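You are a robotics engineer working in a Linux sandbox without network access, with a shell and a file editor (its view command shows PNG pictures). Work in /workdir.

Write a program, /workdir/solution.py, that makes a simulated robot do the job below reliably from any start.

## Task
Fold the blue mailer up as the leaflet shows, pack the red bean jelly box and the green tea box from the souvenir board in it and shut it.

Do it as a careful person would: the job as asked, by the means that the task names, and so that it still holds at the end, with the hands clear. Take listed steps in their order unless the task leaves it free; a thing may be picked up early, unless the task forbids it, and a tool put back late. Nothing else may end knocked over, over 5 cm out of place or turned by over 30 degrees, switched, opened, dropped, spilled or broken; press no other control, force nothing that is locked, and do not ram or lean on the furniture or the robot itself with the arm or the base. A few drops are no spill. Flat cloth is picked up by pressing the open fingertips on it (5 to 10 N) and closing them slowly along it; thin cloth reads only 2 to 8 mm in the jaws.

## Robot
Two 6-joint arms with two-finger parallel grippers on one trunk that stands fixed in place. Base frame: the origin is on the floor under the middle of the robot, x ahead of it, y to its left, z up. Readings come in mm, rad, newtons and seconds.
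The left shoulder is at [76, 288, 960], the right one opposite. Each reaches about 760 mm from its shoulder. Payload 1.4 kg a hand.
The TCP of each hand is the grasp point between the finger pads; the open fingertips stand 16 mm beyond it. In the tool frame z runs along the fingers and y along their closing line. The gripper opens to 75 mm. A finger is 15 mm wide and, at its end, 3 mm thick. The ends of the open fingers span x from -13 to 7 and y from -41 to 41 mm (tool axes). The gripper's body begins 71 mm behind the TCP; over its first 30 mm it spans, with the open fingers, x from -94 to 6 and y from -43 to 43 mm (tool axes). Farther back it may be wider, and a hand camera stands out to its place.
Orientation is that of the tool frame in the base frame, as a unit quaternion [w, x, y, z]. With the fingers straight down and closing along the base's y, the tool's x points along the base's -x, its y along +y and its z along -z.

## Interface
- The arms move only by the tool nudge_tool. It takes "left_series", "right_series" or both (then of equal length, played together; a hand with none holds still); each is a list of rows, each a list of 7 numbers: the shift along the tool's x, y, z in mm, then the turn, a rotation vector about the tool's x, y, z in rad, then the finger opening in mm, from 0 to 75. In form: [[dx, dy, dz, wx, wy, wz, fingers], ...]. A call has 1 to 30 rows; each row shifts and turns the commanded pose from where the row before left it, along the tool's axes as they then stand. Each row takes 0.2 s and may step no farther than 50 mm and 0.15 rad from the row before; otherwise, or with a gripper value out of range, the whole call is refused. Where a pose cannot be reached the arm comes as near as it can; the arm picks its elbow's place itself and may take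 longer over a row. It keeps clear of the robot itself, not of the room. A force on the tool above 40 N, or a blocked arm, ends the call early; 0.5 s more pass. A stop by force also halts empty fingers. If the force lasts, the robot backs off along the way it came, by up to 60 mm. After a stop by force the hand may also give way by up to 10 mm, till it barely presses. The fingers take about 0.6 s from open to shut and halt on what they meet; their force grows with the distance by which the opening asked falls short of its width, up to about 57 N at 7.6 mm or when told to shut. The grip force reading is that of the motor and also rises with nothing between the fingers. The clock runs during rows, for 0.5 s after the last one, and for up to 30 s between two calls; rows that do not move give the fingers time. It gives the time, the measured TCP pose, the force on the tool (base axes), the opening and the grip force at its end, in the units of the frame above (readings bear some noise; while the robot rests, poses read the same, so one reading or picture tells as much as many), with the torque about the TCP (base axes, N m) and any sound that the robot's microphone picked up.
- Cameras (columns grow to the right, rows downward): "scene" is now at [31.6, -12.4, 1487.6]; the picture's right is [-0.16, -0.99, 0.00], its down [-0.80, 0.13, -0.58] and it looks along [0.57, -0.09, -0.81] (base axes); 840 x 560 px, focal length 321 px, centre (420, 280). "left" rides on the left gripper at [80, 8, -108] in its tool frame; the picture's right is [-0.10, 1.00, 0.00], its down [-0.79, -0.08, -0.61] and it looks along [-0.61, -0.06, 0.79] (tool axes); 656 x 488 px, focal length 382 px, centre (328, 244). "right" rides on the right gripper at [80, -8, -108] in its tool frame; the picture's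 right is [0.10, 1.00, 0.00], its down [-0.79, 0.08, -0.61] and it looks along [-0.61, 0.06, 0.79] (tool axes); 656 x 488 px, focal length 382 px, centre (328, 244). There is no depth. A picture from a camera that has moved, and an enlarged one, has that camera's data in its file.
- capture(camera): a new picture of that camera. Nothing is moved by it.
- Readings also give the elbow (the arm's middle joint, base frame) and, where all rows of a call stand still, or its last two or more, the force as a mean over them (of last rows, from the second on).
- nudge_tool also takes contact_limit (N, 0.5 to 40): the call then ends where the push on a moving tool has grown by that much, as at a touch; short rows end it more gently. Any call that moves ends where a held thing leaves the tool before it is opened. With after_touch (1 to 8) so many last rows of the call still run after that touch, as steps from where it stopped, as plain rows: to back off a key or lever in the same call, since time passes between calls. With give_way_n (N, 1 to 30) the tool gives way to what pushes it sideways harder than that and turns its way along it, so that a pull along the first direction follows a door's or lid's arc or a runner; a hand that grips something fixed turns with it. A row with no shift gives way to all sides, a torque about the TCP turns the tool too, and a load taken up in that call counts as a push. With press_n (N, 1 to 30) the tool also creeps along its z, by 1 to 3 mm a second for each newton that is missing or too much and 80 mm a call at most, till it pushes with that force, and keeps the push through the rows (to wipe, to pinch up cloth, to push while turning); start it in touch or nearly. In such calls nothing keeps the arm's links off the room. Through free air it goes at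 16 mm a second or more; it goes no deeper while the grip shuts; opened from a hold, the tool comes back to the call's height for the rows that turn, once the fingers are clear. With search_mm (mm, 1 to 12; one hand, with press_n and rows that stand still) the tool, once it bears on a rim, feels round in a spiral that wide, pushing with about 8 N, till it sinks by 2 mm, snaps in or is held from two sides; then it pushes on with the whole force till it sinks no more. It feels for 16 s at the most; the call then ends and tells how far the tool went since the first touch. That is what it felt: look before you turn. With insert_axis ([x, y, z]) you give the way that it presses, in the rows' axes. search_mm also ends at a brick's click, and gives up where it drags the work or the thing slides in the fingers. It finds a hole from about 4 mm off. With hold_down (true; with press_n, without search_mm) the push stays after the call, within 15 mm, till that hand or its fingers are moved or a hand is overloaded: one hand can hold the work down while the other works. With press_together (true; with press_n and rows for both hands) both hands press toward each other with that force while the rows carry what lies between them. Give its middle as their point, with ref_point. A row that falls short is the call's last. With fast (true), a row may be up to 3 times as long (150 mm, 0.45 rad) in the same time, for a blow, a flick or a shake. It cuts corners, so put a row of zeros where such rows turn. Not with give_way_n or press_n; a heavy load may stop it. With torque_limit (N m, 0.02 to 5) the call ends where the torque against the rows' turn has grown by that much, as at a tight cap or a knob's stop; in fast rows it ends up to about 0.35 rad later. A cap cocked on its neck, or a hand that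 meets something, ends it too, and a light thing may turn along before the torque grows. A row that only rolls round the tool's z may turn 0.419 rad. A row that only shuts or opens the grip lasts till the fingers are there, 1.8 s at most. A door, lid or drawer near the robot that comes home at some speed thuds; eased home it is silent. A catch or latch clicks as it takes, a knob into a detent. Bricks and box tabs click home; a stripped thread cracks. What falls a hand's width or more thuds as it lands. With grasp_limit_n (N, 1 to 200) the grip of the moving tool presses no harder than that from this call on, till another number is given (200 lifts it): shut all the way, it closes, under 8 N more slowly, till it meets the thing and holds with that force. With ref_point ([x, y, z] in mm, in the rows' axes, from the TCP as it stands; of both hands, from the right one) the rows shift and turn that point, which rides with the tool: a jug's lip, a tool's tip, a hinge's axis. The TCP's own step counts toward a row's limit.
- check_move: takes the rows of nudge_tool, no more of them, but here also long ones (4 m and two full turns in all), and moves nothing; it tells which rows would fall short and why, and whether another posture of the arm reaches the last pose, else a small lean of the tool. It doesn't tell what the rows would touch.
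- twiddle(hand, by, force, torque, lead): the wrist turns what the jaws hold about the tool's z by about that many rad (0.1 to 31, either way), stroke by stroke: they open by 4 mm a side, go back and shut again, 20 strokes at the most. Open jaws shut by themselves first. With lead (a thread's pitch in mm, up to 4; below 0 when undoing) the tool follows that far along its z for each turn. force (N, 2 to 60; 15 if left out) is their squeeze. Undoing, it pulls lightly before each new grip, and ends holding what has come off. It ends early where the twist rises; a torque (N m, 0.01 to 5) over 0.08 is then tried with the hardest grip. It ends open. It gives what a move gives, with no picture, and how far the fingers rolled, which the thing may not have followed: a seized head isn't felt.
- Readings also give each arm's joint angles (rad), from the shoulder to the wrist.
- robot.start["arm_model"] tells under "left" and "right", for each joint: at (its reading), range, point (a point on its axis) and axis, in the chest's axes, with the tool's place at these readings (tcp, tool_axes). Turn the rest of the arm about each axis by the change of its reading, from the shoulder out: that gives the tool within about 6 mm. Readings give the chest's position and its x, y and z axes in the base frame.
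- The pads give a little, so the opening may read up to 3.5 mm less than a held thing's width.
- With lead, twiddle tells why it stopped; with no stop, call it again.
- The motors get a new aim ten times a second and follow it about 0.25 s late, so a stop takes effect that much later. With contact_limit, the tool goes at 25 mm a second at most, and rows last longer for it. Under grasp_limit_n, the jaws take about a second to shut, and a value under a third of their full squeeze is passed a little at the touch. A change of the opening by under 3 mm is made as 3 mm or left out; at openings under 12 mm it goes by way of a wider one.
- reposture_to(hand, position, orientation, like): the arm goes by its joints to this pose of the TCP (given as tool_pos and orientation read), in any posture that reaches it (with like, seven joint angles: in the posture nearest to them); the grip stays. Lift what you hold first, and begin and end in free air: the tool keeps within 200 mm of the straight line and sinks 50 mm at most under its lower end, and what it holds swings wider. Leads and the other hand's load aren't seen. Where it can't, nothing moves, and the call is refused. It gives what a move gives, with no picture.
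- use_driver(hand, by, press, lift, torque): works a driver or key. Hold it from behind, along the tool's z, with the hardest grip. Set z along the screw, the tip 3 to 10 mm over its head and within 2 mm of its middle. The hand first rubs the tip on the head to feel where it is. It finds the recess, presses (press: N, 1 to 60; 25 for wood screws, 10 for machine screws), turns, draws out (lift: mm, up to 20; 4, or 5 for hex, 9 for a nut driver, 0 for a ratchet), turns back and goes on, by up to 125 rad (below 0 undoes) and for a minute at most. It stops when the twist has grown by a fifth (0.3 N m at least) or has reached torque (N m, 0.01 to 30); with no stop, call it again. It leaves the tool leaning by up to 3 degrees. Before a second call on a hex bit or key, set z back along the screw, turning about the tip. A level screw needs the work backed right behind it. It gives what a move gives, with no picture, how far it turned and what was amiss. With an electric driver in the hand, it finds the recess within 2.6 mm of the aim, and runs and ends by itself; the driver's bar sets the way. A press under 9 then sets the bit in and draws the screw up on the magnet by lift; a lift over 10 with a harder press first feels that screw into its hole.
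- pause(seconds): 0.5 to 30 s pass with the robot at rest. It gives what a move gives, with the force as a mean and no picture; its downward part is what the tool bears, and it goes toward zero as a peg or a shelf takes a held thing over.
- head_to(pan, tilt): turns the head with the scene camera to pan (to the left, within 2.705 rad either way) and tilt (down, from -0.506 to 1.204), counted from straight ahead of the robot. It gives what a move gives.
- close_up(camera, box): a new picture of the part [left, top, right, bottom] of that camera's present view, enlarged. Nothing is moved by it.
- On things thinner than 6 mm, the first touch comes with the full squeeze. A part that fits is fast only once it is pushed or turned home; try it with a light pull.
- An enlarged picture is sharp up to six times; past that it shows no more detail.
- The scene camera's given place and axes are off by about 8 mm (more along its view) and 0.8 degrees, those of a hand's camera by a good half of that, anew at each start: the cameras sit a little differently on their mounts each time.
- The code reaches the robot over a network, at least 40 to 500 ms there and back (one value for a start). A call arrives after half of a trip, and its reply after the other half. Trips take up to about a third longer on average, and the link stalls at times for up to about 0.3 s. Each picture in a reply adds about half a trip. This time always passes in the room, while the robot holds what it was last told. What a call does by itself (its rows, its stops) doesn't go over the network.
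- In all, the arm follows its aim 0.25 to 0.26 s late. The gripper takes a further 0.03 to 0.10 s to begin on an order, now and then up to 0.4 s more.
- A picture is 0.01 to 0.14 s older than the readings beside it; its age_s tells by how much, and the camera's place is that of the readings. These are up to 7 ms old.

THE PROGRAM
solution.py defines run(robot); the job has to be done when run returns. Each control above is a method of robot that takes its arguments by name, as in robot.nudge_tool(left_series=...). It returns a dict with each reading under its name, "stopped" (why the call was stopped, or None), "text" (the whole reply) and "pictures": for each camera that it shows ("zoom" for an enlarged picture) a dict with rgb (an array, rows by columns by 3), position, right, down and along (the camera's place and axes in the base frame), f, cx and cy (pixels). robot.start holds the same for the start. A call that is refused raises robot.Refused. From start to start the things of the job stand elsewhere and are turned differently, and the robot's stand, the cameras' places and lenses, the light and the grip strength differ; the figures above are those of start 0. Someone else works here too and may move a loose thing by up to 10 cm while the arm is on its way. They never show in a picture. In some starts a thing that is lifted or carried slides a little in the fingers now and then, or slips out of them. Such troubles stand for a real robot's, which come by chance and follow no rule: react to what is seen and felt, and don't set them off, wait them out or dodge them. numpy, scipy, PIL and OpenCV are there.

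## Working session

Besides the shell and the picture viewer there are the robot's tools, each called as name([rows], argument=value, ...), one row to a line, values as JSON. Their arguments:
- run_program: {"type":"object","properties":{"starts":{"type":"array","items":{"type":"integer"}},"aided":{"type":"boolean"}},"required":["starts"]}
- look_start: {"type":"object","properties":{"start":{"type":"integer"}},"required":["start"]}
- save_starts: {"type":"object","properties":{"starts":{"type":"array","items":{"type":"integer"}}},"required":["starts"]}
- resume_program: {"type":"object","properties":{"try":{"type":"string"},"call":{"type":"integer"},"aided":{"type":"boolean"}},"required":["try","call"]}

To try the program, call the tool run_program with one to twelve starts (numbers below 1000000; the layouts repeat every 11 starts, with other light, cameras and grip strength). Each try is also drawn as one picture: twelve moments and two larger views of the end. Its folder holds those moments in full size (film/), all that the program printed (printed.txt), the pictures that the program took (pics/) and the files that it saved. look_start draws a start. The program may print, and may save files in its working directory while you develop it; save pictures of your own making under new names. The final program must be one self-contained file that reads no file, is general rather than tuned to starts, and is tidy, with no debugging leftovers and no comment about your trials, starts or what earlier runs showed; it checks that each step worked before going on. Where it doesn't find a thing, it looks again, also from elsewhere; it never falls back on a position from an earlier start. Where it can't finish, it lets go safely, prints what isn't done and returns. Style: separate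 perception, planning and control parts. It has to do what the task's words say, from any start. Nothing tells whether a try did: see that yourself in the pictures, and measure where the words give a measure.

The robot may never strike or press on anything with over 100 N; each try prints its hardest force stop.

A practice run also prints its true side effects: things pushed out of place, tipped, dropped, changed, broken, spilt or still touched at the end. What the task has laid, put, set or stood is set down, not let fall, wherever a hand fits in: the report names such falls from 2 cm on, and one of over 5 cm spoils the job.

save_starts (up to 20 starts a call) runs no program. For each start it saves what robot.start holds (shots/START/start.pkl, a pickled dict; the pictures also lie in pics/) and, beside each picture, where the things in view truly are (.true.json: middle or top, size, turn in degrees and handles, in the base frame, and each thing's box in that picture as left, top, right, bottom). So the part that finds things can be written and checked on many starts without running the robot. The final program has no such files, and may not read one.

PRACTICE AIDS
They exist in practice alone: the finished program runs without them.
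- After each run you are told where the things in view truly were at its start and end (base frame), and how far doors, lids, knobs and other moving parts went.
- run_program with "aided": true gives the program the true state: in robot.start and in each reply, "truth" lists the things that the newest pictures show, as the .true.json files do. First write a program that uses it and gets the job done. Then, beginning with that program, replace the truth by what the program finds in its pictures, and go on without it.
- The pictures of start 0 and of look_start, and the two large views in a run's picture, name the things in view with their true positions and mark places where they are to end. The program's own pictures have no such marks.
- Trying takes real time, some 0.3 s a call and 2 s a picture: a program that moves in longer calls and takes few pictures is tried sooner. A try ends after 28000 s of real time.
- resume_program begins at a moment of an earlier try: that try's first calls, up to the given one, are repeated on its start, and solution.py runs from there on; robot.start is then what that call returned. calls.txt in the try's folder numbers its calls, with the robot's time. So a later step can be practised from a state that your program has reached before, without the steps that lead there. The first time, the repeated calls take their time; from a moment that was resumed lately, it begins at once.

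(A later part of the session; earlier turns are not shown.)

```bash
cd /workdir; cat src/80_steps.py
```

```text
# ---------------------------------------------------------------------------
# The job: look, and do the first thing that is not yet as the leaflet shows
# ---------------------------------------------------------------------------
# Stations: where before the robot (x, y, turn) both arms get at the mailer best.
FACING, BROADSIDE, ASLANT = (420, 130, -28), (410, 100, -89), (405, 120, -62)
DETOURS = np.array(list(product(range(-45, 106, 15), range(-150, 201, 25), range(-28, 29, 7))))
DETOUR_SCALE = np.array([50, 90, 14])
BERTH = 29                  # how far from the mailer's middle each box is to lie
TRIES = 7

Step = namedtuple("Step", "what station planner skill arguments", defaults=((),))


def get_ready(eyes, hands):
    """Finds the blank, calibrates the arms and the scene camera on it, and maps the table."""
    for hand in HANDS:
        hands.park(hand, Mailer(Frame()))
    for _ in range(3):
        seen = eyes.find_blank()
        before = eyes.view_of_blank(seen)
        hands.room = Room(seen.frame.p[2])
        hands.room.things = balls(map_table(eyes.whole, seen)[1] + Z * 25, 20)
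        blank = survey(eyes, hands, seen, np.array([8, 8, 8, 1]))
        after = eyes.view_of_blank(seen)
        if before and after and np.abs(before.local(seen.frame.local(seen.card().points)) - after.local(seen.frame.local(seen.card().points))).max() < 4:
            eyes.align(blank.frame @ before.towards(after, 0.5))
            outline, rims = map_table(eyes.scene_picture(), blank)
            hands.room = Room(blank.frame.p[2], outline)
            hands.room.things = balls(rims + Z * 8, 0)
            return Job(eyes, hands, blank)
    raise Trouble("the flat mailer did not lie still")


class Job(Skills):
    def __init__(self, eyes, hands, mailer):
        super().__init__(eyes, hands, mailer)
        self.seen = mailer
        self.loose = dict.fromkeys(GOODS)
        self.packed = {}                    # each packed box's corners in the mailer's frame
        self.slides = Counter()

    def look(self):
        self.clear()
        self.mailer = self.seen = self.eyes.find_mailer(self.mailer, self.seen)
        self.latched = {side for side in self.latched if self.mailer.angles["outer" + SUFFIX[side]] > ROLLED}
        if len(self.latched) == 2:
            self.look_for_goods()

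    def look_for_goods(self):
        m, eyes = self.mailer, self.eyes
        table = np.c_[self.room.outline, np.full(len(self.room.outline), self.room.table)]
        for name, last in list(self.loose.items()):
            screened = last and sample(eyes.whole.mask(m.outlines()), eyes.whole.project(last.corners())).mean() > 100
            if screened and not self.tries["pack the " + name]:
                continue
            good = self.loose[name] = eyes.find_good(name, [m.frame.p, last.frame.p] if last else [], table, m)
            if good and inside(PANELS["floor"].outline, m.frame.local([good.frame.p]))[0]:
                self.packed[name] = m.frame.local(self.loose.pop(name).corners())

    def handle_step(self):
        """Raises one more flap by which the mailer can be slid."""
        m = self.mailer

        def cost(name):
            if name in m.handles() or m.crease(name).R[2, 2] < 0.99:
                return math.inf
            return cheapest(self.prise_routes(m, name)).cost + HANDLES[name] + 4 * self.tries["raise the flap " + name]

        name = min(HANDLES, key=cost)
        return Step("raise the flap " + name, None, self.prise_routes, self.prise, (name,))

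    def wall_step(self):
        a = self.mailer.angles
        if not self.mailer.handles():
            return self.handle_step()
        for name in ("front", "tuck")[:1 + (a["back"] < 40)]:
            if a[name] <= RAISED and (name == "front" or a["back"] < 8):
                return Step("raise the flap " + name, FACING, self.prise_routes, self.prise, (name,))
        if a["back"] < 40:
            return Step("lift the lid", FACING, self.lift_routes, self.lift_lid)
        for wall, least, planner, skill in (("front", 64, self.front_routes, self.fold_front), ("back", 71, self.back_routes, self.fold_back)):
            if a[wall] < least and max(a[wall[0] + "earL"], a[wall[0] + "earR"]) < 55:
                return Step("fold up the %s wall" % wall, FACING, planner, skill)
            if a[wall] < least - 4:
                return Step("set the %s wall upright" % wall, BROADSIDE, self.true_routes, self.true_up, (wall,))

    def side_step(self, sides):
        a = self.mailer.angles
        for name in (ear + SUFFIX[side] for ear in ("bear", "fear") for side in sides if a["outer" + SUFFIX[side]] < 30):
            if a[name] < 68:
                return Step("fold in the ear " + name, BROADSIDE, self.sweep_routes, self.sweep, (name, 143, 87))
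        side = sides[0]
        wing = "wing" + SUFFIX[side]
        if a[wing] > 24:
            return Step("bend back the lid's " + wing, BROADSIDE, self.sweep_routes, self.sweep, (wing, -25, 12))
        if a["outer" + SUFFIX[side]] < 30:
            return Step("raise the side wall " + SUFFIX[side], BROADSIDE, self.raise_routes, self.raise_side, (side,))
        roll = Step("roll the side wall " + SUFFIX[side], BROADSIDE, self.side_routes, self.roll_side, (side,))
        upright = Step("set the back wall upright", BROADSIDE, self.true_routes, self.true_up, ("back",))
        return upright if len(sides) == 2 and a["back"] < 86 and self.tries[upright.what] < self.tries[roll.what] + 3 else roll

    def berth(self, good):
        """Where in the mailer a box is to lie: beside the other one, or on it if that leaves no room."""
        if not self.packed:
            def cost(x):
                return sum(min(50, cheapest(self.pack_routes(self.mailer, box, (x if box is good else -x, 4, CARD))).cost)
                           for box in self.loose.values() if box)

            return min(BERTH, -BERTH, key=cost), 4, CARD
        (other,) = self.packed.values()
        side = -np.sign(other[:, 0].mean())
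        x = max(BERTH, (side * other[:, 0]).max() + good.size[1] / 2 + 10)
        return (side * x, 4, CARD) if x + good.size[1] / 2 < 70 else (other[:, 0].mean(), 4, other[:, 2].max())

    def pack_step(self):
        for name, good in self.loose.items():
            if not good:
                raise Trouble("the %s was not found" % name)
            return Step("pack the " + name, ASLANT, self.pack_routes, self.pack, (good, self.berth(good)))

    def lid_step(self):
        m = self.mailer
        a = m.angles
        _, y, z = m.frame.local(m.around("tuck", 0, LENGTH["tuck"], a["tuck"]))
        if y > -56 and z < 66:
            shut = Step("shut the lid", None, self.shut_routes, self.shut)
            return shut if a["lid"] < np.interp(self.tries[shut.what], (0, 1, 2), (180, 87, 82)) else None
        for name in ("wingL", "wingR"):
            if a[name] < 86 and a["lid"] < 20:
                return Step("fold in the lid's " + name, ASLANT, self.wing_routes, self.sweep, (name, 162, 98))
        if a["tuck"] < 52:
            return Step("bend the tuck flap", ASLANT, self.bend_routes, self.bend_tuck)
        return Step("tuck the lid in", ASLANT, self.tuck_routes, self.tuck_in)

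    def next_step(self):
        sides = [side for side in (-1, 1) if side not in self.latched]
        return (len(sides) == 2 and self.wall_step()) or (sides and self.side_step(sides)) or self.pack_step() or self.lid_step()

    def awkwardness(self, frames, spare):
        """Costs for the mailer's standing over the table's edge or close to other things."""
        overhang = np.array([max(0, spare - 5 - self.room.support(frame(OUTLINES["floor"]))) for frame in frames])
        gaps = self.room.clearances(self.mailer, frames)
        return np.where(gaps < spare / 2, np.inf, (overhang / 8) ** 2 + (np.maximum(0, 1.5 * spare - gaps) / 7) ** 2)

    def better_way(self, step, cost):
        """The way to a place near the step's station at which it costs clearly less, or None."""
        frames = [Frame([x, y, self.room.table], turn(Z, yaw)) for x, y, yaw in step.station + DETOURS]
        detours = DETOURS / DETOUR_SCALE
        costs = (detours ** 2).sum(1) + self.awkwardness(frames, 22)
        best, best_way, planned = cost - 2, None, 0
        while costs.min() + 4 < min(best, 40) and planned < (12 if best_way else 30):
            k = np.argmin(costs)
            detour, way = self.room.slide_way(self.mailer, frames[k])
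            if way:
                total = costs[k] + detour + cheapest(step.planner(self.mailer.moved(frames[k]), *step.arguments)).cost
                best, best_way = min((best, best_way), (total, way), key=lambda plan: plan[0])
            planned += 1 if way else 0.3
            costs[np.linalg.norm(detours - detours[k], axis=1) < 0.55] = np.inf
        return best_way

    def attempt(self, step):
        """Does a step, or first slides the mailer to where the arms can do it."""
        route = cheapest(step.planner(self.mailer, *step.arguments))
        cost = route.cost + self.awkwardness([self.mailer.frame], 0)[0]
        self.mark("STEP %s: %s %.1f %.1f" % (step.what, route.hand, route.cost, cost))
        if step.station and cost > 8 + 2 * self.slides[step.what] and self.slides[step.what] < TRIES:
            way = self.better_way(step, cost + 6 - 3 * self.slides[step.what])
            if way:
                self.slides[step.what] += 1
                if not self.slide(way):
                    self.attempt(self.handle_step())
                return
        self.tries[step.what] += 1
        if not math.isfinite(route.cost):
            raise Trouble("no way was found to " + step.what)
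        step.skill(route, *step.arguments)

    def work(self):
        self.look_for_goods()
        self.look()
        while step := self.next_step():
            if self.tries[step.what] >= TRIES:
                raise Trouble("could not " + step.what)
            try:
                self.attempt(step)
            except Trouble as trouble:
                print("Trying to %s: %s" % (step.what, trouble))
                self.jams[step.what] += "force" in str(trouble)
                self.let_go()
            self.look()

    def undone(self):
        parts = ["the mailer is not folded up"] * (len(self.latched) < 2) + ["the %s is not packed" % name for name in self.loose]
        return ", ".join(parts + ["the lid is not shut"])


def run(robot):
    body, job = Body(robot), None
    eyes, hands = Eyes(body), Hands(body, Room(USUAL_TABLE + 60))
    try:
        job = get_ready(eyes, hands)
        job.work()
        print("The mailer is folded up, packed and shut.")
    except (Trouble, robot.Refused) as trouble:
        job = job or Job(eyes, hands, Mailer(Frame()))
        job.let_go()
        with suppress(Trouble):
            job.clear()
        print("Gave up (%s): %s." % (trouble, job.undone()))
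```

```bash
cd /workdir; sed -n 258,310p src/70_job.py; cat src/45_planning.py
```

```text
        """Pushes a wall that has sagged until its ears stand on the floor."""
        body = self.body
        hand, aims = self.begin(route)
        body.follow(hand, aims[1:3], within=3)
        body.move({hand: aims[3:4]}, step=8)
        self.mark("push", hand, name)
        body.pause(8)
        self.mark("held", hand, name)
        body.move({hand: aims[4:]}, step=4)
        self.end(hand, {name: UPRIGHT})

    def with_holder(self, m, route, stops, spots, force=12):
        """Adds the other hand, pressing on one of the spots (x, y, cost), to a route."""
        if not math.isfinite(route.cost):
            return route
        solid, card = arm_solid(self.body.arms[route.hand], route.aims), swept(stops)
        holds = [self.room.press(self.body.arms[OTHER[route.hand]], m.frame([x, y, 73 if abs(x) == 90 else CARD + 4]), force, card, solid) for x, y, _ in spots]
        costs = [hold.cost + spot[2] for hold, spot in zip(holds, spots)]
        return route._replace(cost=route.cost + min(costs), hold=holds[np.argmin(costs)].aims)

    def poke_routes(self, m, stops, spots, force=12):
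        return [self.with_holder(m, self.room.route(arm, stops), stops, spots, force) for arm in self.body.arms.values()]

    def hold_for(self, route):
        """Holds the mailer for a route; returns the working hand and its aims."""
        _, hand, aims, hold = route
        self.holder = OTHER[hand]
        if len(hold) == 1:
            self.hands.reach(OTHER[hand], hold[0], self.mailer, exactly=True)
        else:
            self.take(OTHER[hand], hold)
            self.body.move({OTHER[hand]: hold[3:4]})
            self.mailer = self.mailer.bent({"front": UPRIGHT})
        self.parting = hold[4:]
        drift = self.body.miss(OTHER[hand]) * (X + Y)
        self.mailer = self.mailer.moved(self.mailer.frame.shifted(drift))
        self.mark("drift %s" % self.mailer.frame.p)
        return hand, [aim._replace(pose=aim.pose.shifted(drift)) for aim in aims]

    def begin(self, route):
        hand, aims = self.hold_for(route)
        self.hands.reach(hand, aims[0], self.mailer)
        self.body.settle(hand)
        return hand, aims

    def end(self, hand, angles):
        self.mailer = mailer = self.mailer.bent(angles)
        self.hands.leave(hand, mailer)
        if self.parting:
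            self.body.relax(OTHER[hand])
            self.body.move({OTHER[hand]: [Aim(grip=self.parting[0].grip), Aim(), *self.parting]}, step=10)
        self.hands.leave(OTHER[hand], mailer)

# ---------------------------------------------------------------------------
# Planning: poses and ways that the arms reach without touching what they should not
# ---------------------------------------------------------------------------
RANDOM = np.random.default_rng(0)
NO_PUSH = np.zeros(3)
NOTHING = np.zeros((0, 4))
BENCH_FRONT, BENCH_TOP = 165.0, 925.0           # the robot's own stand
FIELD_LOW, FIELD_HIGH, FIELD_STEP = np.array([-150, 0, -250]), np.array([155, 120, 70]), 2.5

# Where the tool should truly be, its opening, and the force that its point `at` should exert (None: as before).
Aim = namedtuple("Aim", "pose grip push at", defaults=(None, None, None, None))
# The tool's point `at` is to be on `point`, with one of the given axes; card: the mailer's points at that moment.
Stop = namedtuple("Stop", "point axes card grip push at", defaults=(0, NO_PUSH, TIP))
Route = namedtuple("Route", "cost hand aims hold", defaults=((),))       # hold: aims of the other hand
NO_ROUTE = Route(math.inf, None, [])


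def _all_axes():
    axes = []
    for tilt in range(0, 91, 10):
        count = max(1, round(30 * math.sin(math.radians(tilt))))
        for azimuth in np.arange(count) * 360 / count:
            lean = turn(turn(Z, azimuth) @ X, tilt) @ axes_from(-Z, x=X)
            axes += [lean @ turn(Z, roll) for roll in range(0, 360, 20)]
    return np.array(axes)


ANY_AXES = _all_axes()


@lru_cache(maxsize=None)
def hand_field(opening):
    grid = np.stack(np.meshgrid(*(np.arange(a, b + 1, FIELD_STEP, dtype=np.float32) for a, b in zip(FIELD_LOW, FIELD_HIGH)),
                                indexing="ij"), -1)
    return hand_distance(grid, opening).astype(np.float32)


@lru_cache(maxsize=None)
def hand_skin(opening):
    shares = np.array([[1, 0], [0.5, 0.5], [0, 1]])
    return thinned(np.vstack([np.kron(np.kron(shares, shares), shares) @ hull for hull in hand_hulls(opening)]), 12)


def thinned(points, step):
    return points[np.unique(np.floor(points / step), axis=0, return_index=True)[1]]


def swept(stops):
    """The card at all these stops at once."""
    return Card(thinned(np.vstack([stop.card.points for stop in stops]), 8), stops[0].card.sheets)


def balls(centres, radius):
    return np.c_[centres, np.full(len(centres), radius)]


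def arm_solid(arm, aims):
    """Balls (x, y, z, radius) that stand for an arm, and for its command, at all these aims."""
    parts = [NOTHING]
    for aim in aims:
        for pose in [aim.pose] + ([arm.led_pose(aim.pose, aim.push, aim.at)] if np.any(aim.push) else []):
            parts += [balls(pose(hand_skin(round(aim.grip))), 0),
                      balls(arm.postures(pose.p[None], pose.R[None])[2][0], arm.BALL_RADIUS)]
    return thinned(np.vstack(parts), 14)


def hand_gaps(p, R, opening, points):
    """For each tool pose and point: its distance from the gripper, and how far it is behind the fingertips."""
    local = points.astype(np.float32) @ R.astype(np.float32) - (p[:, None] @ R).astype(np.float32)
    local[..., 1] = np.abs(local[..., 1])
    field = hand_field(5 * round(opening / 5))
    cell = [np.clip((local[..., k] - float(FIELD_LOW[k])) / FIELD_STEP + 0.5, 0, field.shape[k] - 1).astype(np.int32)
            for k in range(3)]
    return field[tuple(cell)], float(TIP[2]) - local[..., 2]


class Room:
    """The table top and what stands on it beside the mailer."""

    def __init__(self, table, outline=((0, -900), (900, -900), (900, 900), (0, 900))):
        self.table, self.outline = table, np.array(outline, np.float32)
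        self.things = NOTHING

    def support(self, points):
        """How far inside the table's edge these points lie, at least."""
        return min(cv2.pointPolygonTest(self.outline, (float(x), float(y)), True) for x, y, _ in np.atleast_2d(points))

    def clearances(self, mailer, frames):
        """How far the mailer's low parts are from the things on the table when it stands at each of these frames."""
        card = mailer.frame.local(mailer.card().points)
        gaps = cKDTree(card[card[:, 2] < 45, :2]).query([frame.local(self.things[:, :3])[:, :2] for frame in frames], distance_upper_bound=100)[0]
        return np.min(gaps - self.things[:, 3], axis=1, initial=100)

    def slide_way(self, mailer, goal):
        """Frames along which the mailer gets to a goal, round what lies in its way, and a cost for the detour."""
        start, shares = mailer.frame, np.linspace(0, 1, 19)
        first, last = self.clearances(mailer, [start, goal])
        wanted = np.interp(shares, (0, 0.3, 0.7, 1), np.minimum([first, 25, 25, last], 25))
        bows = [NO_PUSH] + [turn(Z, 45 * k) @ X * far for far in (30, 70, 120) for k in range(8)]
        detours = [(np.linalg.norm(bow) / 25 + 1.5 * abs(lead), bow, lead) for bow in bows for lead in (0, 0.5, -0.5, 1, -1)]
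        best = math.inf, None
        for cost, bow, lead in sorted(detours, key=lambda detour: detour[0]):       # lead: how far the turn is ahead of the shift
            if cost >= best[0]:
                break
            turned, shifted = (np.clip(shares * (1 + abs(lead)) - max(0, late), 0, 1) for late in (-lead, lead))
            way = [Frame(start.p + (goal.p - start.p) * b + bow * 4 * share * (1 - share), start.towards(goal, a).R)
                   for share, a, b in zip(shares, turned, shifted)]
            short = max(0, np.max(wanted - self.clearances(mailer, way)), 45 - self.support([frame.p for frame in way[3:]]))
            if short < 10 and cost + short / 2 < best[0]:
                best = cost + short / 2, way
        return best

    def strain(self, arm, p, R, opening, card, solid, berth=0.0, leeway=7):
        """Joint angles for tool poses, and a cost for nearing limits and obstacles (infinite where it won't do).

        The fingertips may touch the card and the table unless a berth is asked for.
        """
        q, margin, links = arm.postures(p, R)
        cost = np.where(margin > 0.06, (np.maximum(0, 0.25 - margin) / 0.1) ** 2, np.inf)
        cost += np.maximum(0, -arm.side * q[:, 0] - 0.7) ** 2

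        def charge(shortfall):
            live = np.isfinite(cost)
            if live.any():
                short = np.maximum(shortfall(p[live], R[live], links[live]).reshape(live.sum(), -1).max(1), 0)
                cost[live] += np.where(short < leeway, (short / 2) ** 2, np.inf)

        def wanted(back):
            return np.maximum(np.clip(0.16 * (back - 25), -4, 10), berth or -4)

        def table(p, R, links):
            corners = np.vstack(hand_hulls(opening))
            x, z = (p[:, k:k + 1] + R[:, k] @ corners.T for k in (0, 2))
            lower = links[:, arm.LOWER_ARM] - arm.BALL_RADIUS
            return np.c_[self.table + wanted(TIP[2] - corners[:, 2]) - z, np.minimum(BENCH_FRONT - x, BENCH_TOP - z),
                         self.table + 10 - lower[..., 2], np.minimum(BENCH_FRONT - lower[..., 0], BENCH_TOP - lower[..., 2]) + 18]

        def own_arm(p, R, links):
            return 55 - hand_distance((links[:, arm.UPPER_ARM] - p[:, None]) @ R, opening)

        def links_near(points, radius):
            tree = cKDTree(points)
            reach = arm.BALL_RADIUS + radius + 12
            return lambda p, R, links: reach - tree.query(links, distance_upper_bound=reach)[0]

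        def near(points):
            return points[np.linalg.norm(points[:, :3] - p.mean(0), axis=1) < 270 + np.ptp(p, axis=0).max()]

        def hand_card(p, R, links):
            gap, back = hand_gaps(p, R, opening, near(card.points))
            return wanted(back) - gap

        def pierced(p, R, links):
            ends = p[:, None] + (FINGER_LINES + np.sign(FINGER_LINES) * Y * opening / 2) @ R.transpose(0, 2, 1)
            through = np.zeros(len(p), bool)
            for name, frame in card.sheets.items():
                a, b = frame.local(ends).reshape(len(p), -1, 2, 3).transpose(2, 0, 1, 3)
                pose, line = np.nonzero(a[..., 2] * b[..., 2] < 0)
                a, b = a[pose, line], b[pose, line]
                through[pose[inside(PANELS[name].outline, a + (b - a) * a[:, 2:] / (a - b)[:, 2:])]] = True
            return through * 10.0

        def hand_solid(p, R, links):
            return 14 + near(solid)[:, 3] - hand_gaps(p, R, opening, near(solid)[:, :3])[0]

        solid = np.vstack([solid, self.things])
        checks = [table, own_arm, pierced, links_near(card.points, 0)] + [links_near(solid[solid[:, 3] == r, :3], r) for r in set(solid[:, 3])]
        for check in checks + [hand_card] * bool(len(near(card.points))) + [hand_solid] * bool(len(near(solid))):
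            charge(check)
        return q, cost

    def route(self, arm, stops, solid=NOTHING):
        """Chooses the tool's axes at each stop so that the arm is strained and turned least."""
        layers = []
        for stop in stops:
            p = stop.point - (stop.axes @ stop.at[..., None])[..., 0]
            q, cost = self.strain(arm, p, stop.axes, stop.grip, stop.card, solid)
            live = np.flatnonzero(np.isfinite(cost))
            q, cost, axes, before = q[live], cost[live], stop.axes[live], None
            if layers and len(live):
                q0, cost0, axes0 = layers[-1][:3]
                swing = np.degrees(np.arccos(np.clip((axes.reshape(-1, 9) @ axes0.reshape(-1, 9).T - 1) / 2, -1, 1)))
                near = (swing < 30) & (axes[..., 2] @ axes0[..., 2].T > 0.955) & (np.abs(q[:, 5:] - q0[:, 5]) < 1)
                total = cost0 + np.where(near, (swing / 25) ** 2, np.inf)
                cost, before = cost + total.min(1), total.argmin(1)
            if not np.isfinite(cost).any():
                return Route(math.inf, arm.hand, [None] * len(layers))
            layers.append((q, cost, axes, p[live], np.broadcast_to(stop.at, p.shape)[live], before))
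        aims, k = [], np.argmin(cost)
        for stop, (_, _, axes, p, at, before) in zip(stops[::-1], layers[::-1]):
            aims.insert(0, Aim(Frame(p[k], axes[k]), stop.grip, stop.push, at[k]))
            k = None if before is None else before[k]
        between = [(a.pose.towards(b.pose, 0.5), stop) for a, b, stop in zip(aims, aims[1:], stops[1:])]
        return Route(float(cost.min()) + sum(self.brush(pose, stop) for pose, stop in between), arm.hand, aims)

    @staticmethod
    def brush(pose, stop):
        """A cost for the card's touching the gripper well behind the fingertips."""
        gap, back = hand_gaps(pose.p[None], pose.R[None], stop.grip, stop.card.points)
        return float(np.max(3 - gap[back > 55], initial=0)) ** 2

    def held_route(self, arm, stops, cost, solid=NOTHING):
        """Like route, for a hand that keeps one of several holds throughout; each hold has a cost of its own."""
        cost, places = np.array(cost, float), []
        for k, stop in enumerate(stops):
            places.append(stop.point - (stop.axes @ stop.at[..., None])[..., 0])
            cost[arm.postures(places[k], stop.axes)[1] <= 0.06] = np.inf
            if not np.isfinite(cost).any():
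                return Route(math.inf, arm.hand, [None] * k)
        for k, (stop, p) in enumerate(zip(stops, places)):
            live = np.isfinite(cost)
            cost[live] += self.strain(arm, p[live], stop.axes[live], stop.grip, stop.card, solid)[1]
            if not np.isfinite(cost).any():
                return Route(math.inf, arm.hand, [None] * (100 + k))
        k = np.argmin(cost)
        return Route(float(cost[k]), arm.hand, [Aim(Frame(p[k], stop.axes[k]), stop.grip, stop.push, stop.at[k])
                                                for stop, p in zip(stops, places)])

    def press(self, arm, point, force, card, solid):
        """The route on which the shut fingertips press down on a point, as hard as the arm's command may lead."""
        p = point - ANY_AXES @ BALL
        q, cost = self.strain(arm, p, ANY_AXES, 0, card, solid)
        tries = [(k, share) for k in np.argsort(cost + ANY_AXES[:, 2, 2])[:40] for share in (1, 0.8, 0.6) if np.isfinite(cost[k])]
        if not tries or self.support(point) < 8:
            return Route(math.inf, arm.hand, [])
        aims = [Aim(Frame(p[k], ANY_AXES[k]), 0, -Z * force * share, BALL) for k, share in tries]
        led = [arm.led_pose(aim.pose, aim.push, BALL) for aim in aims]
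        cost = np.array([cost[k] + 15 * (1 - share) + 0.3 * ANY_AXES[k, 2, 2] for k, share in tries])
        cost += Room(0).strain(arm, np.array([a.p for a in led]), np.array([a.R for a in led]), 0, Card(card.points[:0], {}), solid)[1] / 4
        return Route(float(cost.min()), arm.hand, [aims[np.argmin(cost)]])

    def standoff(self, arm, pose, opening, card, solid):
        """A pose in free air from which a straight move leads to this one."""
        back = -pose.R[:, 2]
        ways = [unit(a * back + b * Z + side) for a, b in ((1, 0), (1, 1), (0, 1), (0.2, 0.2))
                for side in [NO_PUSH] + [turn(Z, k * 45) @ X * 0.6 for k in range(8)]]
        shifts = np.array([way * length for length in (30, 50, 75, 12) for way in ways] + [NO_PUSH])
        R = np.repeat(pose.R[None], len(shifts), 0)
        cost = np.arange(len(shifts)) / 50
        for share, berth in zip(np.arange(1, 9) / 8, (0, 2, 4, 6, 7, 8, 8, 16)):
            cost += np.minimum(self.strain(arm, pose.p + shifts * share, R, opening, card, solid, berth, 50)[1], 1000)
        return pose.shifted(shifts[np.argmin(cost)])

    def way(self, arm, start, end, opening, card, solid):
        """Poses between which the joints can go straight from one pose to another through free air."""
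        ends = [arm.postures(pose.p[None], pose.R[None])[0][0] for pose in (start, end)]
        scale = np.array([450, 450, 400, 250, 180, 120])
        cramped = np.minimum(self.strain(arm, np.array([start.p, end.p]), np.array([start.R, end.R]), opening, card, solid, 12, 30)[1], 60)

        def length(a, b):
            return np.linalg.norm((a - b) * scale, axis=-1)

        def free_share(a, b, berth):
            qs = np.linspace(a, b, 3 + int(length(a, b) / 16))[1:-1]
            poses = [arm.true_pose(q) for q in qs]
            p, R = np.array([pose.p for pose in poses]), np.array([pose.R for pose in poses])
            from_ends = np.array([length(qs, q) for q in ends])
            midway = from_ends.min(0) > 70
            allowed = 10 + cramped @ np.clip(1.5 - from_ends / 80, 0, 1)
            blocked = np.zeros(len(qs), bool)
            for part, wanted in ((midway, berth), (~midway, 12)):
                if part.any():
                    blocked[part] = self.strain(arm, p[part], R[part], opening, card, solid, wanted, 30)[1] > allowed[part]
            return np.argmax(blocked) / (len(qs) + 1) if blocked.any() else 1

        trees = [[[q]] for q in ends]          # two trees of branches grow towards each other
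        for k in range(700):
            berth = 28 if k < 120 else 14
            mine, theirs = trees[k % 2], trees[1 - k % 2]
            branch = mine[0]
            if k:
                pose = arm.true_pose(mine[RANDOM.integers(len(mine))][-1] if k > 30 else branch[0])
                pose = pose.shifted(Z * RANDOM.uniform(0, 130) - pose.R[:, 2] * RANDOM.uniform(0, 90))
                q = arm.postures(pose.p[None], pose.R[None])[0][0] + RANDOM.normal(0, min(15 + k, 110), 6) / scale
                q = np.clip(q + (theirs[0][0] - q) * RANDOM.uniform() ** 2, arm.LOW + 0.2, arm.HIGH - 0.2)
                branch = min(mine, key=lambda branch: length(branch[-1], q))
                share = free_share(branch[-1], q, berth) - 0.15
                if share * length(branch[-1], q) < 20:
                    continue
                branch = branch + [branch[-1] + (q - branch[-1]) * share]
                mine.append(branch)
            other = min(theirs, key=lambda other: length(other[-1], branch[-1]))
            if free_share(branch[-1], other[-1], berth) == 1:
                way = (branch + other[::-1])[::1 if k % 2 == 0 else -1]
                for i in range(len(way) - 2, 0, -1):
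                    if free_share(way[i - 1], way[i + 1], berth) == 1:
                        del way[i]
                return [arm.true_pose(q) for q in way[1:-1]] + [end]
        raise Trouble("the %s arm has no free way" % arm.hand)
```

```bash
cd /workdir; cat src/50_control.py src/60_hands.py src/65_eyes.py src/43_goods.py
```

```text
# ---------------------------------------------------------------------------
# Control
# ---------------------------------------------------------------------------
class Drive:
    """Turns aims of one hand into rows, leading each soft joint by its friction and by the wanted push."""

    def __init__(self, arm, reply):
        self.arm = arm
        self.grip = float(np.clip(reply[arm.hand + "_grip_width"], 0, 75))
        self.anchor(reply)

    def anchor(self, reply):
        self.q = self.arm.joints(reply)
        self.command = self.q.copy()
        self.heading = np.zeros(6)
        self.trim = np.zeros(6)
        self.push, self.at = NO_PUSH, TIP

    @property
    def pose(self):
        return self.arm.true_pose(self.q, self.arm.give(self.q, 0))

    def lead(self, q, grip, push, at):
        """The joint command under which the arm comes to q and exerts the push."""
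        arm = self.arm
        self.heading = np.clip(self.heading + (q - self.q) / 0.002, -1, 1)
        self.q, self.grip, self.push, self.at = q, grip, push, at
        return q + (arm.FRICTION + arm.BACKLASH) * self.heading + self.trim + arm.push_torques(q, push, at) / arm.STIFFNESS

    def rows_needed(self, command):
        step = self.arm.read_pose(self.command).inverse() @ self.arm.read_pose(command)
        return max(1, math.ceil(np.linalg.norm(step.p) / 46), math.ceil(np.linalg.norm(to_rotvec(step.R)) / 0.14))

    def rows_to(self, command, count):
        poses = [self.arm.read_pose(q) for q in np.linspace(self.command, command, count + 1)]
        self.command = command
        steps = [a.inverse() @ b for a, b in zip(poses, poses[1:])]
        return [[*step.p, *to_rotvec(step.R), self.grip] for step in steps]


class Body:
    """Moves the arms to true poses and keeps the latest readings."""

    def __init__(self, robot):
        self.robot = robot
        self.reply = robot.start
        self.clicked = False
        self.adrift = set()
        self.arms = {hand: Arm(hand) for hand in HANDS}
        self.drives = {hand: Drive(self.arms[hand], robot.start) for hand in HANDS}

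    def note(self, reply):
        if "left_joint angles" in reply:
            self.reply = reply
        if "click" in reply.get("heard", ""):
            self.clicked = True
        return reply

    def joints(self, hand):
        return self.arms[hand].joints(self.reply)

    def give(self, hand):
        q = self.joints(hand)
        return self.arms[hand].give(q, np.tanh((self.drives[hand].command - q) / 0.003))

    def pose(self, hand):
        return self.arms[hand].true_pose(self.joints(hand), self.give(hand))

    def opening(self, hand):
        return self.reply[hand + "_grip_width"]

    def _solve(self, hand, pose):
        q, margin = self.arms[hand].solve(pose)
        if margin < 0.01:
            raise Trouble("a pose is out of the %s arm's reach" % hand)
        return q

    def _track(self, aims, step, by_joints):
        """Per hand, the joint angles, opening and push of each row; the hands pass their aims together."""
        state = {hand: Aim(d.pose, d.grip, d.push, d.at) for hand, d in self.drives.items() if hand in aims}
        track = {hand: [] for hand in aims}
        for k in range(max(map(len, aims.values()))):
            legs = {}
            for hand, old in state.items():
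                new = aims[hand][min(k, len(aims[hand]) - 1)]
                state[hand] = Aim(*(a if b is None else b for a, b in zip(old, new)))
                legs[hand] = (old, state[hand])
            ends = {hand: [self.arms[hand].solve(a.pose)[0], self._solve(hand, b.pose)] for hand, (a, b) in legs.items()}
            count = 1
            for hand, (a, b) in legs.items():
                length = max(np.linalg.norm(b.pose.p - a.pose.p), 300 * np.linalg.norm(to_rotvec(a.pose.R.T @ b.pose.R)))
                if by_joints:
                    way = [self.arms[hand].read_pose(q) for q in np.linspace(*ends[hand], 9)]
                    length = 8 * max(max(np.linalg.norm(u.p - v.p), 300 * np.linalg.norm(to_rotvec(u.R.T @ v.R)))
                                     for u, v in zip(way, way[1:]))
                count = max(count, math.ceil(length / step), math.ceil(np.linalg.norm(np.subtract(b.push, a.push)) / 4))
            for share in np.arange(1, count + 1) / count:
                for hand, (a, b) in legs.items():
                    q0, q1 = ends[hand]
                    q = q0 + (q1 - q0) * share if by_joints else self._solve(hand, a.pose.towards(b.pose, share))
                    track[hand].append((q, b.grip, a.push + np.subtract(b.push, a.push) * share, b.at))
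        return track

    def _play(self, track, **options):
        """Sends the track in calls. A call that ends because the card left the jaws goes on from there."""
        done, total = 0, max(map(len, track.values()))
        while done < total:
            rows, origins = {hand: [] for hand in track}, []
            while done < total and len(origins) < 26:
                commands = {hand: self.drives[hand].lead(*track[hand][done]) for hand in track}
                count = max(self.drives[hand].rows_needed(command) for hand, command in commands.items())
                for hand, command in commands.items():
                    rows[hand] += self.drives[hand].rows_to(command, count)
                origins += [done] * count
                done += 1
            try:
                reply = self.note(self.robot.nudge_tool(**{hand + "_series": rows[hand] for hand in rows}, **options))
            except self.robot.Refused as refusal:
                self.adrift.update(rows)
                raise Trouble("a move was refused: %s" % refusal) from refusal
            if reply["stopped"]:
                for hand, drive in self.drives.items():
                    if hand not in track and drive.push.any():
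                        track[hand] = [(drive.q, drive.grip, drive.push, drive.at)] * total
                    drive.anchor(reply)
                row = re.search(r"row (\d+)", reply["stopped"])
                if "left the tool" not in reply["stopped"] or not row:
                    self.adrift.update(HANDS)
                    raise Trouble("a move ended early: " + reply["stopped"])
                done = origins[min(int(row[1]), len(origins)) - 1]
            for key in (key for key in reply if "out of reach" in key):
                self.adrift.update(hand for hand in HANDS if hand in key)
                if max(map(float, re.findall(r"short by ([\d.]+) mm", str(reply[key]))), default=math.inf) > 12:
                    raise Trouble("%s: %s" % (key, reply[key]))

    def anchor(self, hand):
        """After a move that fell short, sets the robot's command to where the hand is, so that it is known again."""
        if hand in self.adrift:
            position, orientation, joints = (self.reply[hand + key] for key in ("_tool_pos", "_orientation", "_joint angles"))
            self.drives[hand].anchor(self.reply)
            with suppress(self.robot.Refused):
                self.note(self.robot.reposture_to(hand=hand, position=position, orientation=orientation, like=joints))
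                self.adrift.remove(hand)

    def check_command(self, hand):
        """In free air, the joints trail their command by no more than their friction."""
        if np.any(np.abs(self.drives[hand].command - self.joints(hand)) > Arm.FRICTION + 0.012):
            self.adrift.add(hand)
        self.anchor(hand)

    def move(self, aims, step=25, wait=0, by_joints=False, **options):
        """Takes each hand through its list of aims, at most `step` mm a row, then rests for `wait` rows."""
        track = self._track(aims, step, by_joints)
        self._play({hand: rows + rows[-1:] * wait for hand, rows in track.items()}, **options)

    def press(self, hand, push, most=33):
        """Builds up a push as far as the force reading allows; returns the share of it that is on."""
        for share in (0.6, 0.74, 0.87, 1):
            self.move({hand: [Aim(push=push * share)]})
            if np.linalg.norm(self.reply[hand + "_force"]) * (1 + 0.13 / share) > most:
                break
        return share

    def pause(self, seconds):
        self.note(self.robot.pause(seconds=seconds))

    def miss(self, hand):
        """How far the fingertips are from their aim."""
        return self.pose(hand)(TIP) - self.drives[hand].pose(TIP)

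    def settle(self, hand, within=1.5, rounds=4):
        """In free air or against a light load, takes out what the joints still lack."""
        drive = self.drives[hand]
        for _ in range(rounds):
            if np.linalg.norm(self.miss(hand)) < within:
                break
            lack = drive.q + drive.arm.give(drive.q, 0) - self.joints(hand) - self.give(hand)
            drive.heading = np.clip(drive.heading + np.clip(lack / 0.004, -0.7, 0.7), -1, 1)
            drive.trim = np.clip(drive.trim + 0.7 * lack, -0.04, 0.04)
            self._play({hand: [(drive.q, drive.grip, drive.push, drive.at)]})

    def follow(self, hand, aims, step=10, within=3):
        """Goes from aim to aim against a light load, and makes sure of each."""
        for aim in aims:
            self.move({hand: [aim]}, step=step)
            self.settle(hand, within, 2)
            if np.linalg.norm(self.miss(hand)) > within + 12:
                raise Trouble("the %s hand is held up" % hand)

    def relax(self, hand):
        """The hand stays where it is, and stops pushing."""
        self.anchor(hand)
        drive = self.drives[hand]
        drive.q, drive.heading, drive.trim = self.joints(hand), np.zeros(6), np.zeros(6)
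        self._play({hand: [(drive.q, drive.grip, NO_PUSH, drive.at)]})


OTHER = dict(zip(HANDS, HANDS[::-1]))


class Hands:
    """Takes the hands to and from their work round what is in the way."""

    def __init__(self, body, room):
        self.body, self.room = body, room

    def solid(self, hand):
        """The other arm as it stands."""
        drive = self.body.drives[OTHER[hand]]
        return arm_solid(drive.arm, [Aim(drive.pose, drive.grip, drive.push, drive.at)])

    def travel(self, hand, pose, grip, mailer):
        self.body.check_command(hand)
        drive = self.body.drives[hand]
        drive.trim = np.zeros(6)
        way = self.room.way(drive.arm, drive.pose, pose, min(grip, drive.grip), mailer.card(), self.solid(hand))
        first = drive.arm.true_pose((drive.q + drive.arm.solve(way[0])[0]) / 2, drive.arm.give(drive.q, 0))
        self.body.move({hand: [Aim(first, None, NO_PUSH)] + [Aim(pose, grip) for pose in way]}, step=35, by_joints=True)

    def standoff(self, hand, pose, grip, mailer):
        return self.room.standoff(self.body.arms[hand], pose, grip, mailer.card(), self.solid(hand))

    def reach(self, hand, aim, mailer, exactly=False):
        """Comes to an aim; the last bit is straight and slow."""
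        off = self.standoff(hand, aim.pose, aim.grip, mailer)
        self.travel(hand, off, aim.grip, mailer)
        if exactly:
            self.body.move({hand: [Aim(aim.pose.towards(off, 0.25))]}, step=12)
            self.body.settle(hand)
        self.body.move({hand: [aim._replace(push=NO_PUSH), aim]}, step=4 if exactly else 10)

    def leave(self, hand, mailer):
        drive = self.body.drives[hand]
        self.body.move({hand: [Aim(None, None, NO_PUSH), Aim(self.standoff(hand, drive.pose, drive.grip, mailer))]}, step=12)

    def park(self, hand, mailer):
        arm = self.body.arms[hand]
        pose = arm.true_pose(np.array([0.7 * arm.side, 0.1, 1.7, 1.2, 0, 0]))
        if np.linalg.norm(self.body.drives[hand].pose.p - pose.p) > 10:
            self.travel(hand, pose, self.body.drives[hand].grip, mailer)
USUAL_TABLE = 740.0
GLOBE = np.array([unit(v) for v in product((-1, 0, 1), repeat=3) if any(v)])


class Eyes:
    """Takes pictures, each with its camera where it truly stands and the robot's own parts masked."""

    def __init__(self, body):
        self.body = body
        self.askew = Frame()                # the scene camera's true frame in its given one
        self.head = self.home = tuple(body.reply["head pan, tilt"])
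        self.whole = None

    def _scene(self, shot):
        picture = Picture(shot)
        picture.camera = picture.camera @ self.askew
        for hand, arm in self.body.arms.items():
            pose = self.body.pose(hand)
            links = [centre + GLOBE * 55 for centre in arm.postures(pose.p[None], pose.R[None])[2][0]]
            picture.hide(links + [arm.foot + GLOBE * 90] + [pose(hull) for hull in hand_hulls(self.body.opening(hand))], 6)
        return picture

    def scene_picture(self):
        self.whole = self._scene(self.body.note(self.body.robot.capture(camera="scene"))["pictures"]["scene"])
        return self.whole

    def look_round(self):
        """Scene pictures with the head as usual, then turned other ways."""
        for head in (self.home, (0.3, 1.0), (-0.3, 1.0), (0.7, 0.9), (-0.7, 0.9)):
            if head != self.head:
                self.head = head
                self.body.note(self.body.robot.head_to(pan=head[0], tilt=head[1]))
                self.body.pause(1)
            yield self.scene_picture()

    def close_up(self, points, margin):
        """The part of the scene camera's view that holds these points, enlarged."""
        size = np.array(self.whole.hidden.shape[::-1])
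        uv = self.whole.project((np.reshape(points, (-1, 1, 3)) + GLOBE * margin).reshape(-1, 3))
        half = size * np.clip((np.ptp(uv, axis=0) / size).max(), 1 / 6, 1) / 2
        middle = np.clip((uv.min(0) + uv.max(0)) / 2, half, size - half)
        box = [int(v) for v in (*(middle - half), *(middle + half))]
        return self._scene(self.body.note(self.body.robot.close_up(camera="scene", box=box))["pictures"]["zoom"])

    def view_of_blank(self, blank):
        """The scene camera's frame in the flat blank's, or None where the blank isn't about there."""
        picture = self.close_up(np.vstack(blank.outlines()), 45)
        camera, _, share = register_blank(picture, blank.frame.inverse() @ picture.camera, (25, 18, 12, 8, 5, 3, 3), np.array([30.0, 15]))
        return camera if share > 0.6 else None

    def find_blank(self):
        for whole in self.look_round():
            frame = spot_mailer(whole, Mailer(Frame([400, 0, USUAL_TABLE])), range(0, 360, 3))
            camera = frame and self.view_of_blank(Mailer(frame))
            if camera:
                self.home = self.head
                level = axes_from(Z, x=(self.whole.camera.R @ camera.R.T)[:, 0])
                return Mailer(placed(self.whole.camera.p, level, camera.p))
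        raise Trouble("the flat mailer was not found")

    def view_of_mailer(self, likely, frame):
        """The mailer as it stands near a frame, and what share of its outline was found."""
        likely = [mailer.moved(frame) for mailer in likely]
        mailer, share = MailerFit(self.close_up(np.vstack([mailer.card().points[::9] for mailer in likely]), 50), likely).best()
        return mailer, share if np.linalg.norm(mailer.frame.p - frame.p) < 45 else 0

    def find_mailer(self, meant, before):
        """The mailer as it stands after a step, which may or may not have done what it was meant to."""
        likely = [meant, before][:1 + (meant.angles != before.angles)]
        for whole in self.look_round():
            views = [self.view_of_mailer(likely, meant.frame)]
            for mailer in (meant, before):
                frame = views[-1][1] < 0.6 and spot_mailer(whole, mailer, range(-60, 61, 3))
                if frame:
                    views.append(self.view_of_mailer(likely, frame))
            mailer, share = max(views, key=lambda view: view[1])
            if share > 0.45:
                return mailer
        raise Trouble("the mailer was lost from sight")

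    def view_of_good(self, name, spot, reach, table, mailer):
        """The box within reach of a spot, or None."""
        for _, near in patches(self.close_up(spot, reach), name, table):
            picture = self.close_up(near, 70)
            for hull, middle in patches(picture, name, table):
                picture.hide(mailer.screens(picture.camera.p, middle), 6)
                under = CARD if inside(PANELS["floor"].outline, mailer.frame.local([middle]))[0] else BOARD
                good, misfit = fit_good(picture, name, hull, np.r_[middle[:2], table[0, 2] + under])
                if misfit < 2:
                    return good

    def find_good(self, name, likely, table, mailer):
        """Looks for a box at some likely spots, and then all over the table."""
        spots = np.array(list(product((400, 640), (-130, 130, -390, 390, -650, 650), table[:1, 2])))
        for whole in self.look_round():
            for spot, reach in [(spot, 110) for spot in likely] + [(spot, 170) for spot in spots]:
                good = whole.holds(whole.project(spot)) and self.view_of_good(name, spot, reach, table, mailer)
                if good:
                    return good

    def align(self, camera):
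        """Takes note of where the scene camera truly is."""
        self.askew = self.askew @ self.whole.camera.inverse() @ camera
        self.whole.camera = camera

    def hand_picture(self, hand):
        body = self.body
        picture = Picture(body.note(body.robot.capture(camera=hand))["pictures"][hand])
        w, x, y, z = body.reply[hand + "_orientation"]
        read = Frame(body.reply[hand + "_tool_pos"], Rotation.from_quat([x, y, z, w]).as_matrix())
        picture.mount = read.inverse() @ picture.camera
        picture.camera = body.arms[hand].true_camera(body.joints(hand), body.give(hand), picture.mount)
        picture.hide([body.pose(hand)(hull) for hull in hand_hulls(body.opening(hand))[:9]], 10)
        return picture

    def is_under_hand(self, hand, good):
        """Whether the hand's camera shows a box where it was seen before."""
        picture = self.hand_picture(hand)
        expected = (picture.mask([good.corners()]) > 0) & (picture.hidden == 0)
        near, around = (tinted(picture, good.name, good.corners(margin)) for margin in (11, 35))
        filled = cv2.contourArea(cv2.convexHull(np.argwhere(near))) if near.any() else 0
        return filled >= 0.5 * expected.sum() and (around & ~near).sum() <= 0.15 * near.sum()


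def survey_poses(arm, room, mailer, solid, count=10):
    """Postures, as unlike as can be, in which a hand's camera sees the flat blank."""
    rng = np.random.default_rng(1)
    R = ANY_AXES[rng.integers(len(ANY_AXES), size=40000)]
    p = mailer.frame(rng.uniform([-220, -150, 70], [220, 170, 180], (len(R), 3)))
    eye, gaze = p + R @ [80, 0, -108], R @ [-0.35, 0, 0.93]
    seen = mailer.frame.local(eye + gaze * (room.table - eye[:, 2:]) / np.minimum(gaze[:, 2:], -0.01))
    good = (gaze[:, 2] < -0.5) & (np.abs(seen[:, 0]) < 120) & (np.abs(seen[:, 1] - 20) < 90)
    q, cost = room.strain(arm, p[good], R[good], 75, mailer.card(), solid, 45)
    q = q[(cost < 1.5) & (q[:, 2] < 2.45)]
    if len(q) < count:
        raise Trouble("the %s hand cannot look at the mailer" % arm.hand)
    chosen = [q[np.argmin(np.linalg.norm(q[:, 4:], axis=1))]]
    while len(chosen) < count:
        chosen.append(q[np.argmax(np.linalg.norm((q[:, None] - chosen) * [2, 2, 2, 1, 1, 0.6], axis=2).min(1))])
    tour = [chosen.pop(0)]
    while chosen:
        tour.append(chosen.pop(int(np.argmin(np.abs(np.array(chosen) - tour[-1]).max(1)))))
    return [arm.true_pose(q) for q in tour]


def survey(eyes, hands, mailer, spread):
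    """Calibrates both arms on the flat blank; returns the blank as the arms find it."""
    body, guess, sightings = eyes.body, mailer.frame, []
    for hand in sorted(HANDS, key=lambda hand: np.linalg.norm(body.arms[hand].foot - guess.p)):
        for pose in survey_poses(body.arms[hand], hands.room, mailer, hands.solid(hand)):
            if body.arms[hand].solve(pose)[1] < 0.07:
                continue
            hands.travel(hand, pose, 75, mailer)
            picture = eyes.hand_picture(hand)
            camera, information, share = register_blank(picture, mailer.frame.inverse() @ picture.camera,
                                                        (50, 40, 30, 20, 12, 8, 5, 3, 3), np.array([8.0, 15]))
            if share > 0.5:
                sightings.append(Sighting(hand, body.joints(hand), body.give(hand), picture.mount, camera, information))
                mailer = Mailer(calibrate(body.arms, sightings, guess, spread))
        if sum(sighting.hand == hand for sighting in sightings) < 4:
            raise Trouble("the %s hand's camera did not find the mailer" % hand)
        hands.park(hand, mailer)
    return mailer


# Each box: about how large it is, and weights of red, green and blue that are all above 0 for its colour.
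GOODS = {"red bean jelly box": ((85, 35, 21), [(1, -1.9, 0), (1, 0, -1.6)]),
         "green tea box": ((76, 42, 21), [(-1.05, 1, 0), (0, 1, -1.15)])}
BOARD = 6.0
CUBE = np.array(list(product((-0.5, 0.5), (-0.5, 0.5), (0, 1))))
COMPASS = turns(Z, np.arange(0, 360, 5))[:, :2, 0]


class Good(namedtuple("Good", "name frame size")):
    """A box as it lies; its frame is under its middle, with x along it."""

    def corners(self, margin=0):
        return self.frame(CUBE * np.add(self.size, (2 * margin, 2 * margin, 0)))


def tinted(picture, name, region):
    """The pixels in a box's colour within the hull of some points."""
    return ((picture.rgb @ np.transpose(GOODS[name][1])).min(2) > 2) & (picture.hidden == 0) & (picture.mask([region]) > 0)


def patches(picture, name, region):
    """The patches in a box's colour that are not much too small for it, largest first: each one's hull and about where it lies."""
    mask = tinted(picture, name, region)
    labels = cv2.connectedComponents(grown(mask, 2).astype(np.uint8))[1] * mask
    sizes = np.bincount(labels[mask], minlength=1)
    for label in (label for label in np.argsort(-sizes)[:4] if sizes[label] > 5):
        hull = cv2.convexHull(np.argwhere(labels == label)[:, ::-1].astype(np.float32))[:, 0]
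        ray = picture.camera.R @ [*(np.mean([hull.min(0), hull.max(0)], 0) - picture.centre) / picture.f, 1]
        depth = (region[:, 2].min() + 15 - picture.camera.p[2]) / ray[2]
        if sizes[label] * (depth / picture.f) ** 2 > 120:
            yield hull, picture.camera.p + ray * depth


def fit_good(picture, name, hull, foot):
    """The box, flat or on its side, whose silhouette is most like a hull, and by how many millimetres they differ."""
    scale = picture.f / picture.camera.local(foot)[2]
    reach = (hull @ COMPASS.T).max(0) + 1.5
    fits = []
    for size, yaw in product(np.take(GOODS[name][0], [(0, 1, 2), (0, 2, 1)]), range(0, 180, 30)):
        def shaped(x):
            return Good(name, Frame(foot + (*x[:2], 0), turn(Z, yaw + x[2])), size + x[3:])

        def misfit(x):
            uv = picture.project(shaped(x).corners())
            beyond = ((uv @ COMPASS.T).max(0) - reach) / scale
            plain = np.where(picture.shows(uv), 0.3 + 0.7 * CUBE[:, 2], 0.02)          # its foot mirrors what it stands on
            beyond *= np.where(beyond > 0, plain[(uv @ COMPASS.T).argmax(0)], 1)
            return np.r_[beyond / (1 + beyond ** 2 / 4) ** 0.25 / 3, x[:3] / 100, x[3:] / size * 15]

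        x = gauss_newton(misfit, np.zeros(6), 6)
        fits.append((shaped(x), np.linalg.norm(misfit(x)) / 3 + 0.3 * (size[2] > size.min())))
    return min(fits, key=lambda fit: fit[1])
```

```bash
cd /workdir; for s in 35 43 37 41; do echo "=== $s"; grep -n "STEP pack" runs/085_start$s/log.txt | head; done; echo; awk '/STEP pack/{f=1} f' runs/085_start35/log.txt | cut -c1-230 | head -50
```

```text
=== 35
162:STEP pack the red bean jelly box: right 5.2 5.2 #537 t=986
172:STEP pack the green tea box: right 4.0 4.0 #572 t=1035
=== 43
171:STEP pack the red bean jelly box: right 2.7 2.7 #538 t=1191
182:STEP pack the green tea box: right 4.0 4.0 #579 t=1252
=== 37
151:STEP pack the red bean jelly box: right 1.6 1.6 #489 t=956
161:STEP pack the green tea box: right 3.3 3.3 #521 t=1002
170:STEP pack the green tea box: right 3.3 3.3 #548 t=1034
=== 41
171:STEP pack the red bean jelly box: left 3.6 3.6 #555 t=1082
179:STEP pack the red bean jelly box: left 3.6 3.6 #587 t=1115
190:STEP pack the red bean jelly box: left 3.6 3.6 #626 t=1159
200:STEP pack the green tea box: right 11.9 11.9 #657 t=1202
206:STEP pack the green tea box: right 2.3 2.3 #678 t=1234

STEP pack the red bean jelly box: right 5.2 5.2 #537 t=986
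  above #542 [164 206  57] g75/0 F4,3
  gripped #548 [162 210  15] g35/4 F2,3
  carried #554 [-30  20 100] g34/5 F6,1
  over #557 [-28  19  35] g34/5 F7,2
  down #558 [-28  18   9] g34/4 F3,3
  off #559 [-33  24  93] g44/0 F5,1
SAW #565 0.81  
GOOD red (array([407.2, 145.5]), 5, array([84.9, 34.8, 21. ])) err [ 0.7 -0.3  0. ]
GOOD gre (array([ 551.2, -161.9]), -13, array([79.8, 44.8, 21.3])) err [ 2.5  0.2 -0.5]
STEP pack the green tea box: right 4.0 4.0 #572 t=1035
  above #577 [263 186  61] g75/0 F1,2
  gripped #581 [263 186  17] g47/4 F2,2
  SOUND 583 thud
  STOP 583 stopped in row 25 (right hand): the held thing left the tool; the commanded pose is now th
  carried #588 [ 29   9 107] g0/0 F2,1
PRINT Trying to pack the green tea box: the box is not in the fingers as it should be
  FAIL left miss [0. 0. 0.] #588 [-365 -161  222] g0/36 F1,2 back=89 front=89 gt=180 gw=-9 gx=372 gy=60 gz=759 innerL=91 outerL=90 outerR=90 rw=-176 rx=400 ry=140 rz=757 topL=88 topR=81 tuck=4 x=392 y=114 yaw=-98
  FAIL right miss [-2.4  1.   3.5] #590 [ 29   9 107] g0/0 F2,1 innerR=98
SAW #604 0.77 wingL=-0 
GOOD gre (array([382.4,  65.4]), -9, array([75.7, 44.2, 21. ])) err [ 3.8 -0.4 -0.5]
STEP fold in the lid's wingL: left 2.9 2.9 #607 t=1079
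  drift [398.9 119.9 745.2]
  s #621 [-127   73  116] g0/35 F2,15
  s #622 [-127   53  114] g0/36 F8,14
  s #624 [-123   37  114] g0/36 F6,15
  s #625 [-113   23  112] g0/36 F8,15
  s #626 [-96  13 113] g0/35 F6,13
  s #627 [-77  10 115] g0/36 F7,14
  s #628 [-61  15 117] g0/36 F6,14
  s #629 [-46  28 119] g0/36 F5,14
  s #630 [-36  43 118] g0/36 F5,14
SAW #640 0.78 wingL=95 x=404 
STEP fold in the lid's wingR: right 2.5 2.5 #640 t=1137
  drift [404.3 122.3 745.2]
  s #655 [125  72 117] g0/38 F4,12
  s #656 [125  48 114] g0/39 F6,13
  s #658 [121  38 116] g0/39 F3,13
  s #660 [110  23 115] g0/39 F4,12
  s #661 [ 98  16 114] g0/39 F5,12
  s #662 [ 78  12 115] g0/38 F6,11
  s #665 [ 60  16 118] g0/39 F4,12
  s #666 [ 46  27 120] g0/39 F8,12
  s #667 [ 37  43 118] g0/38 F7,11
SAW #678 0.83 wingR=100 
STEP bend the tuck flap: left 2.2 2.2 #678 t=1200
  drift [403.3 119.  745.2]
  bent #690 [ 38 104 170] g2/51 F7,15
  open #692 [ 36  26 196] g28/0 F4,15
  v #693 [ 35 -11 174] g28/0 F6,14
```

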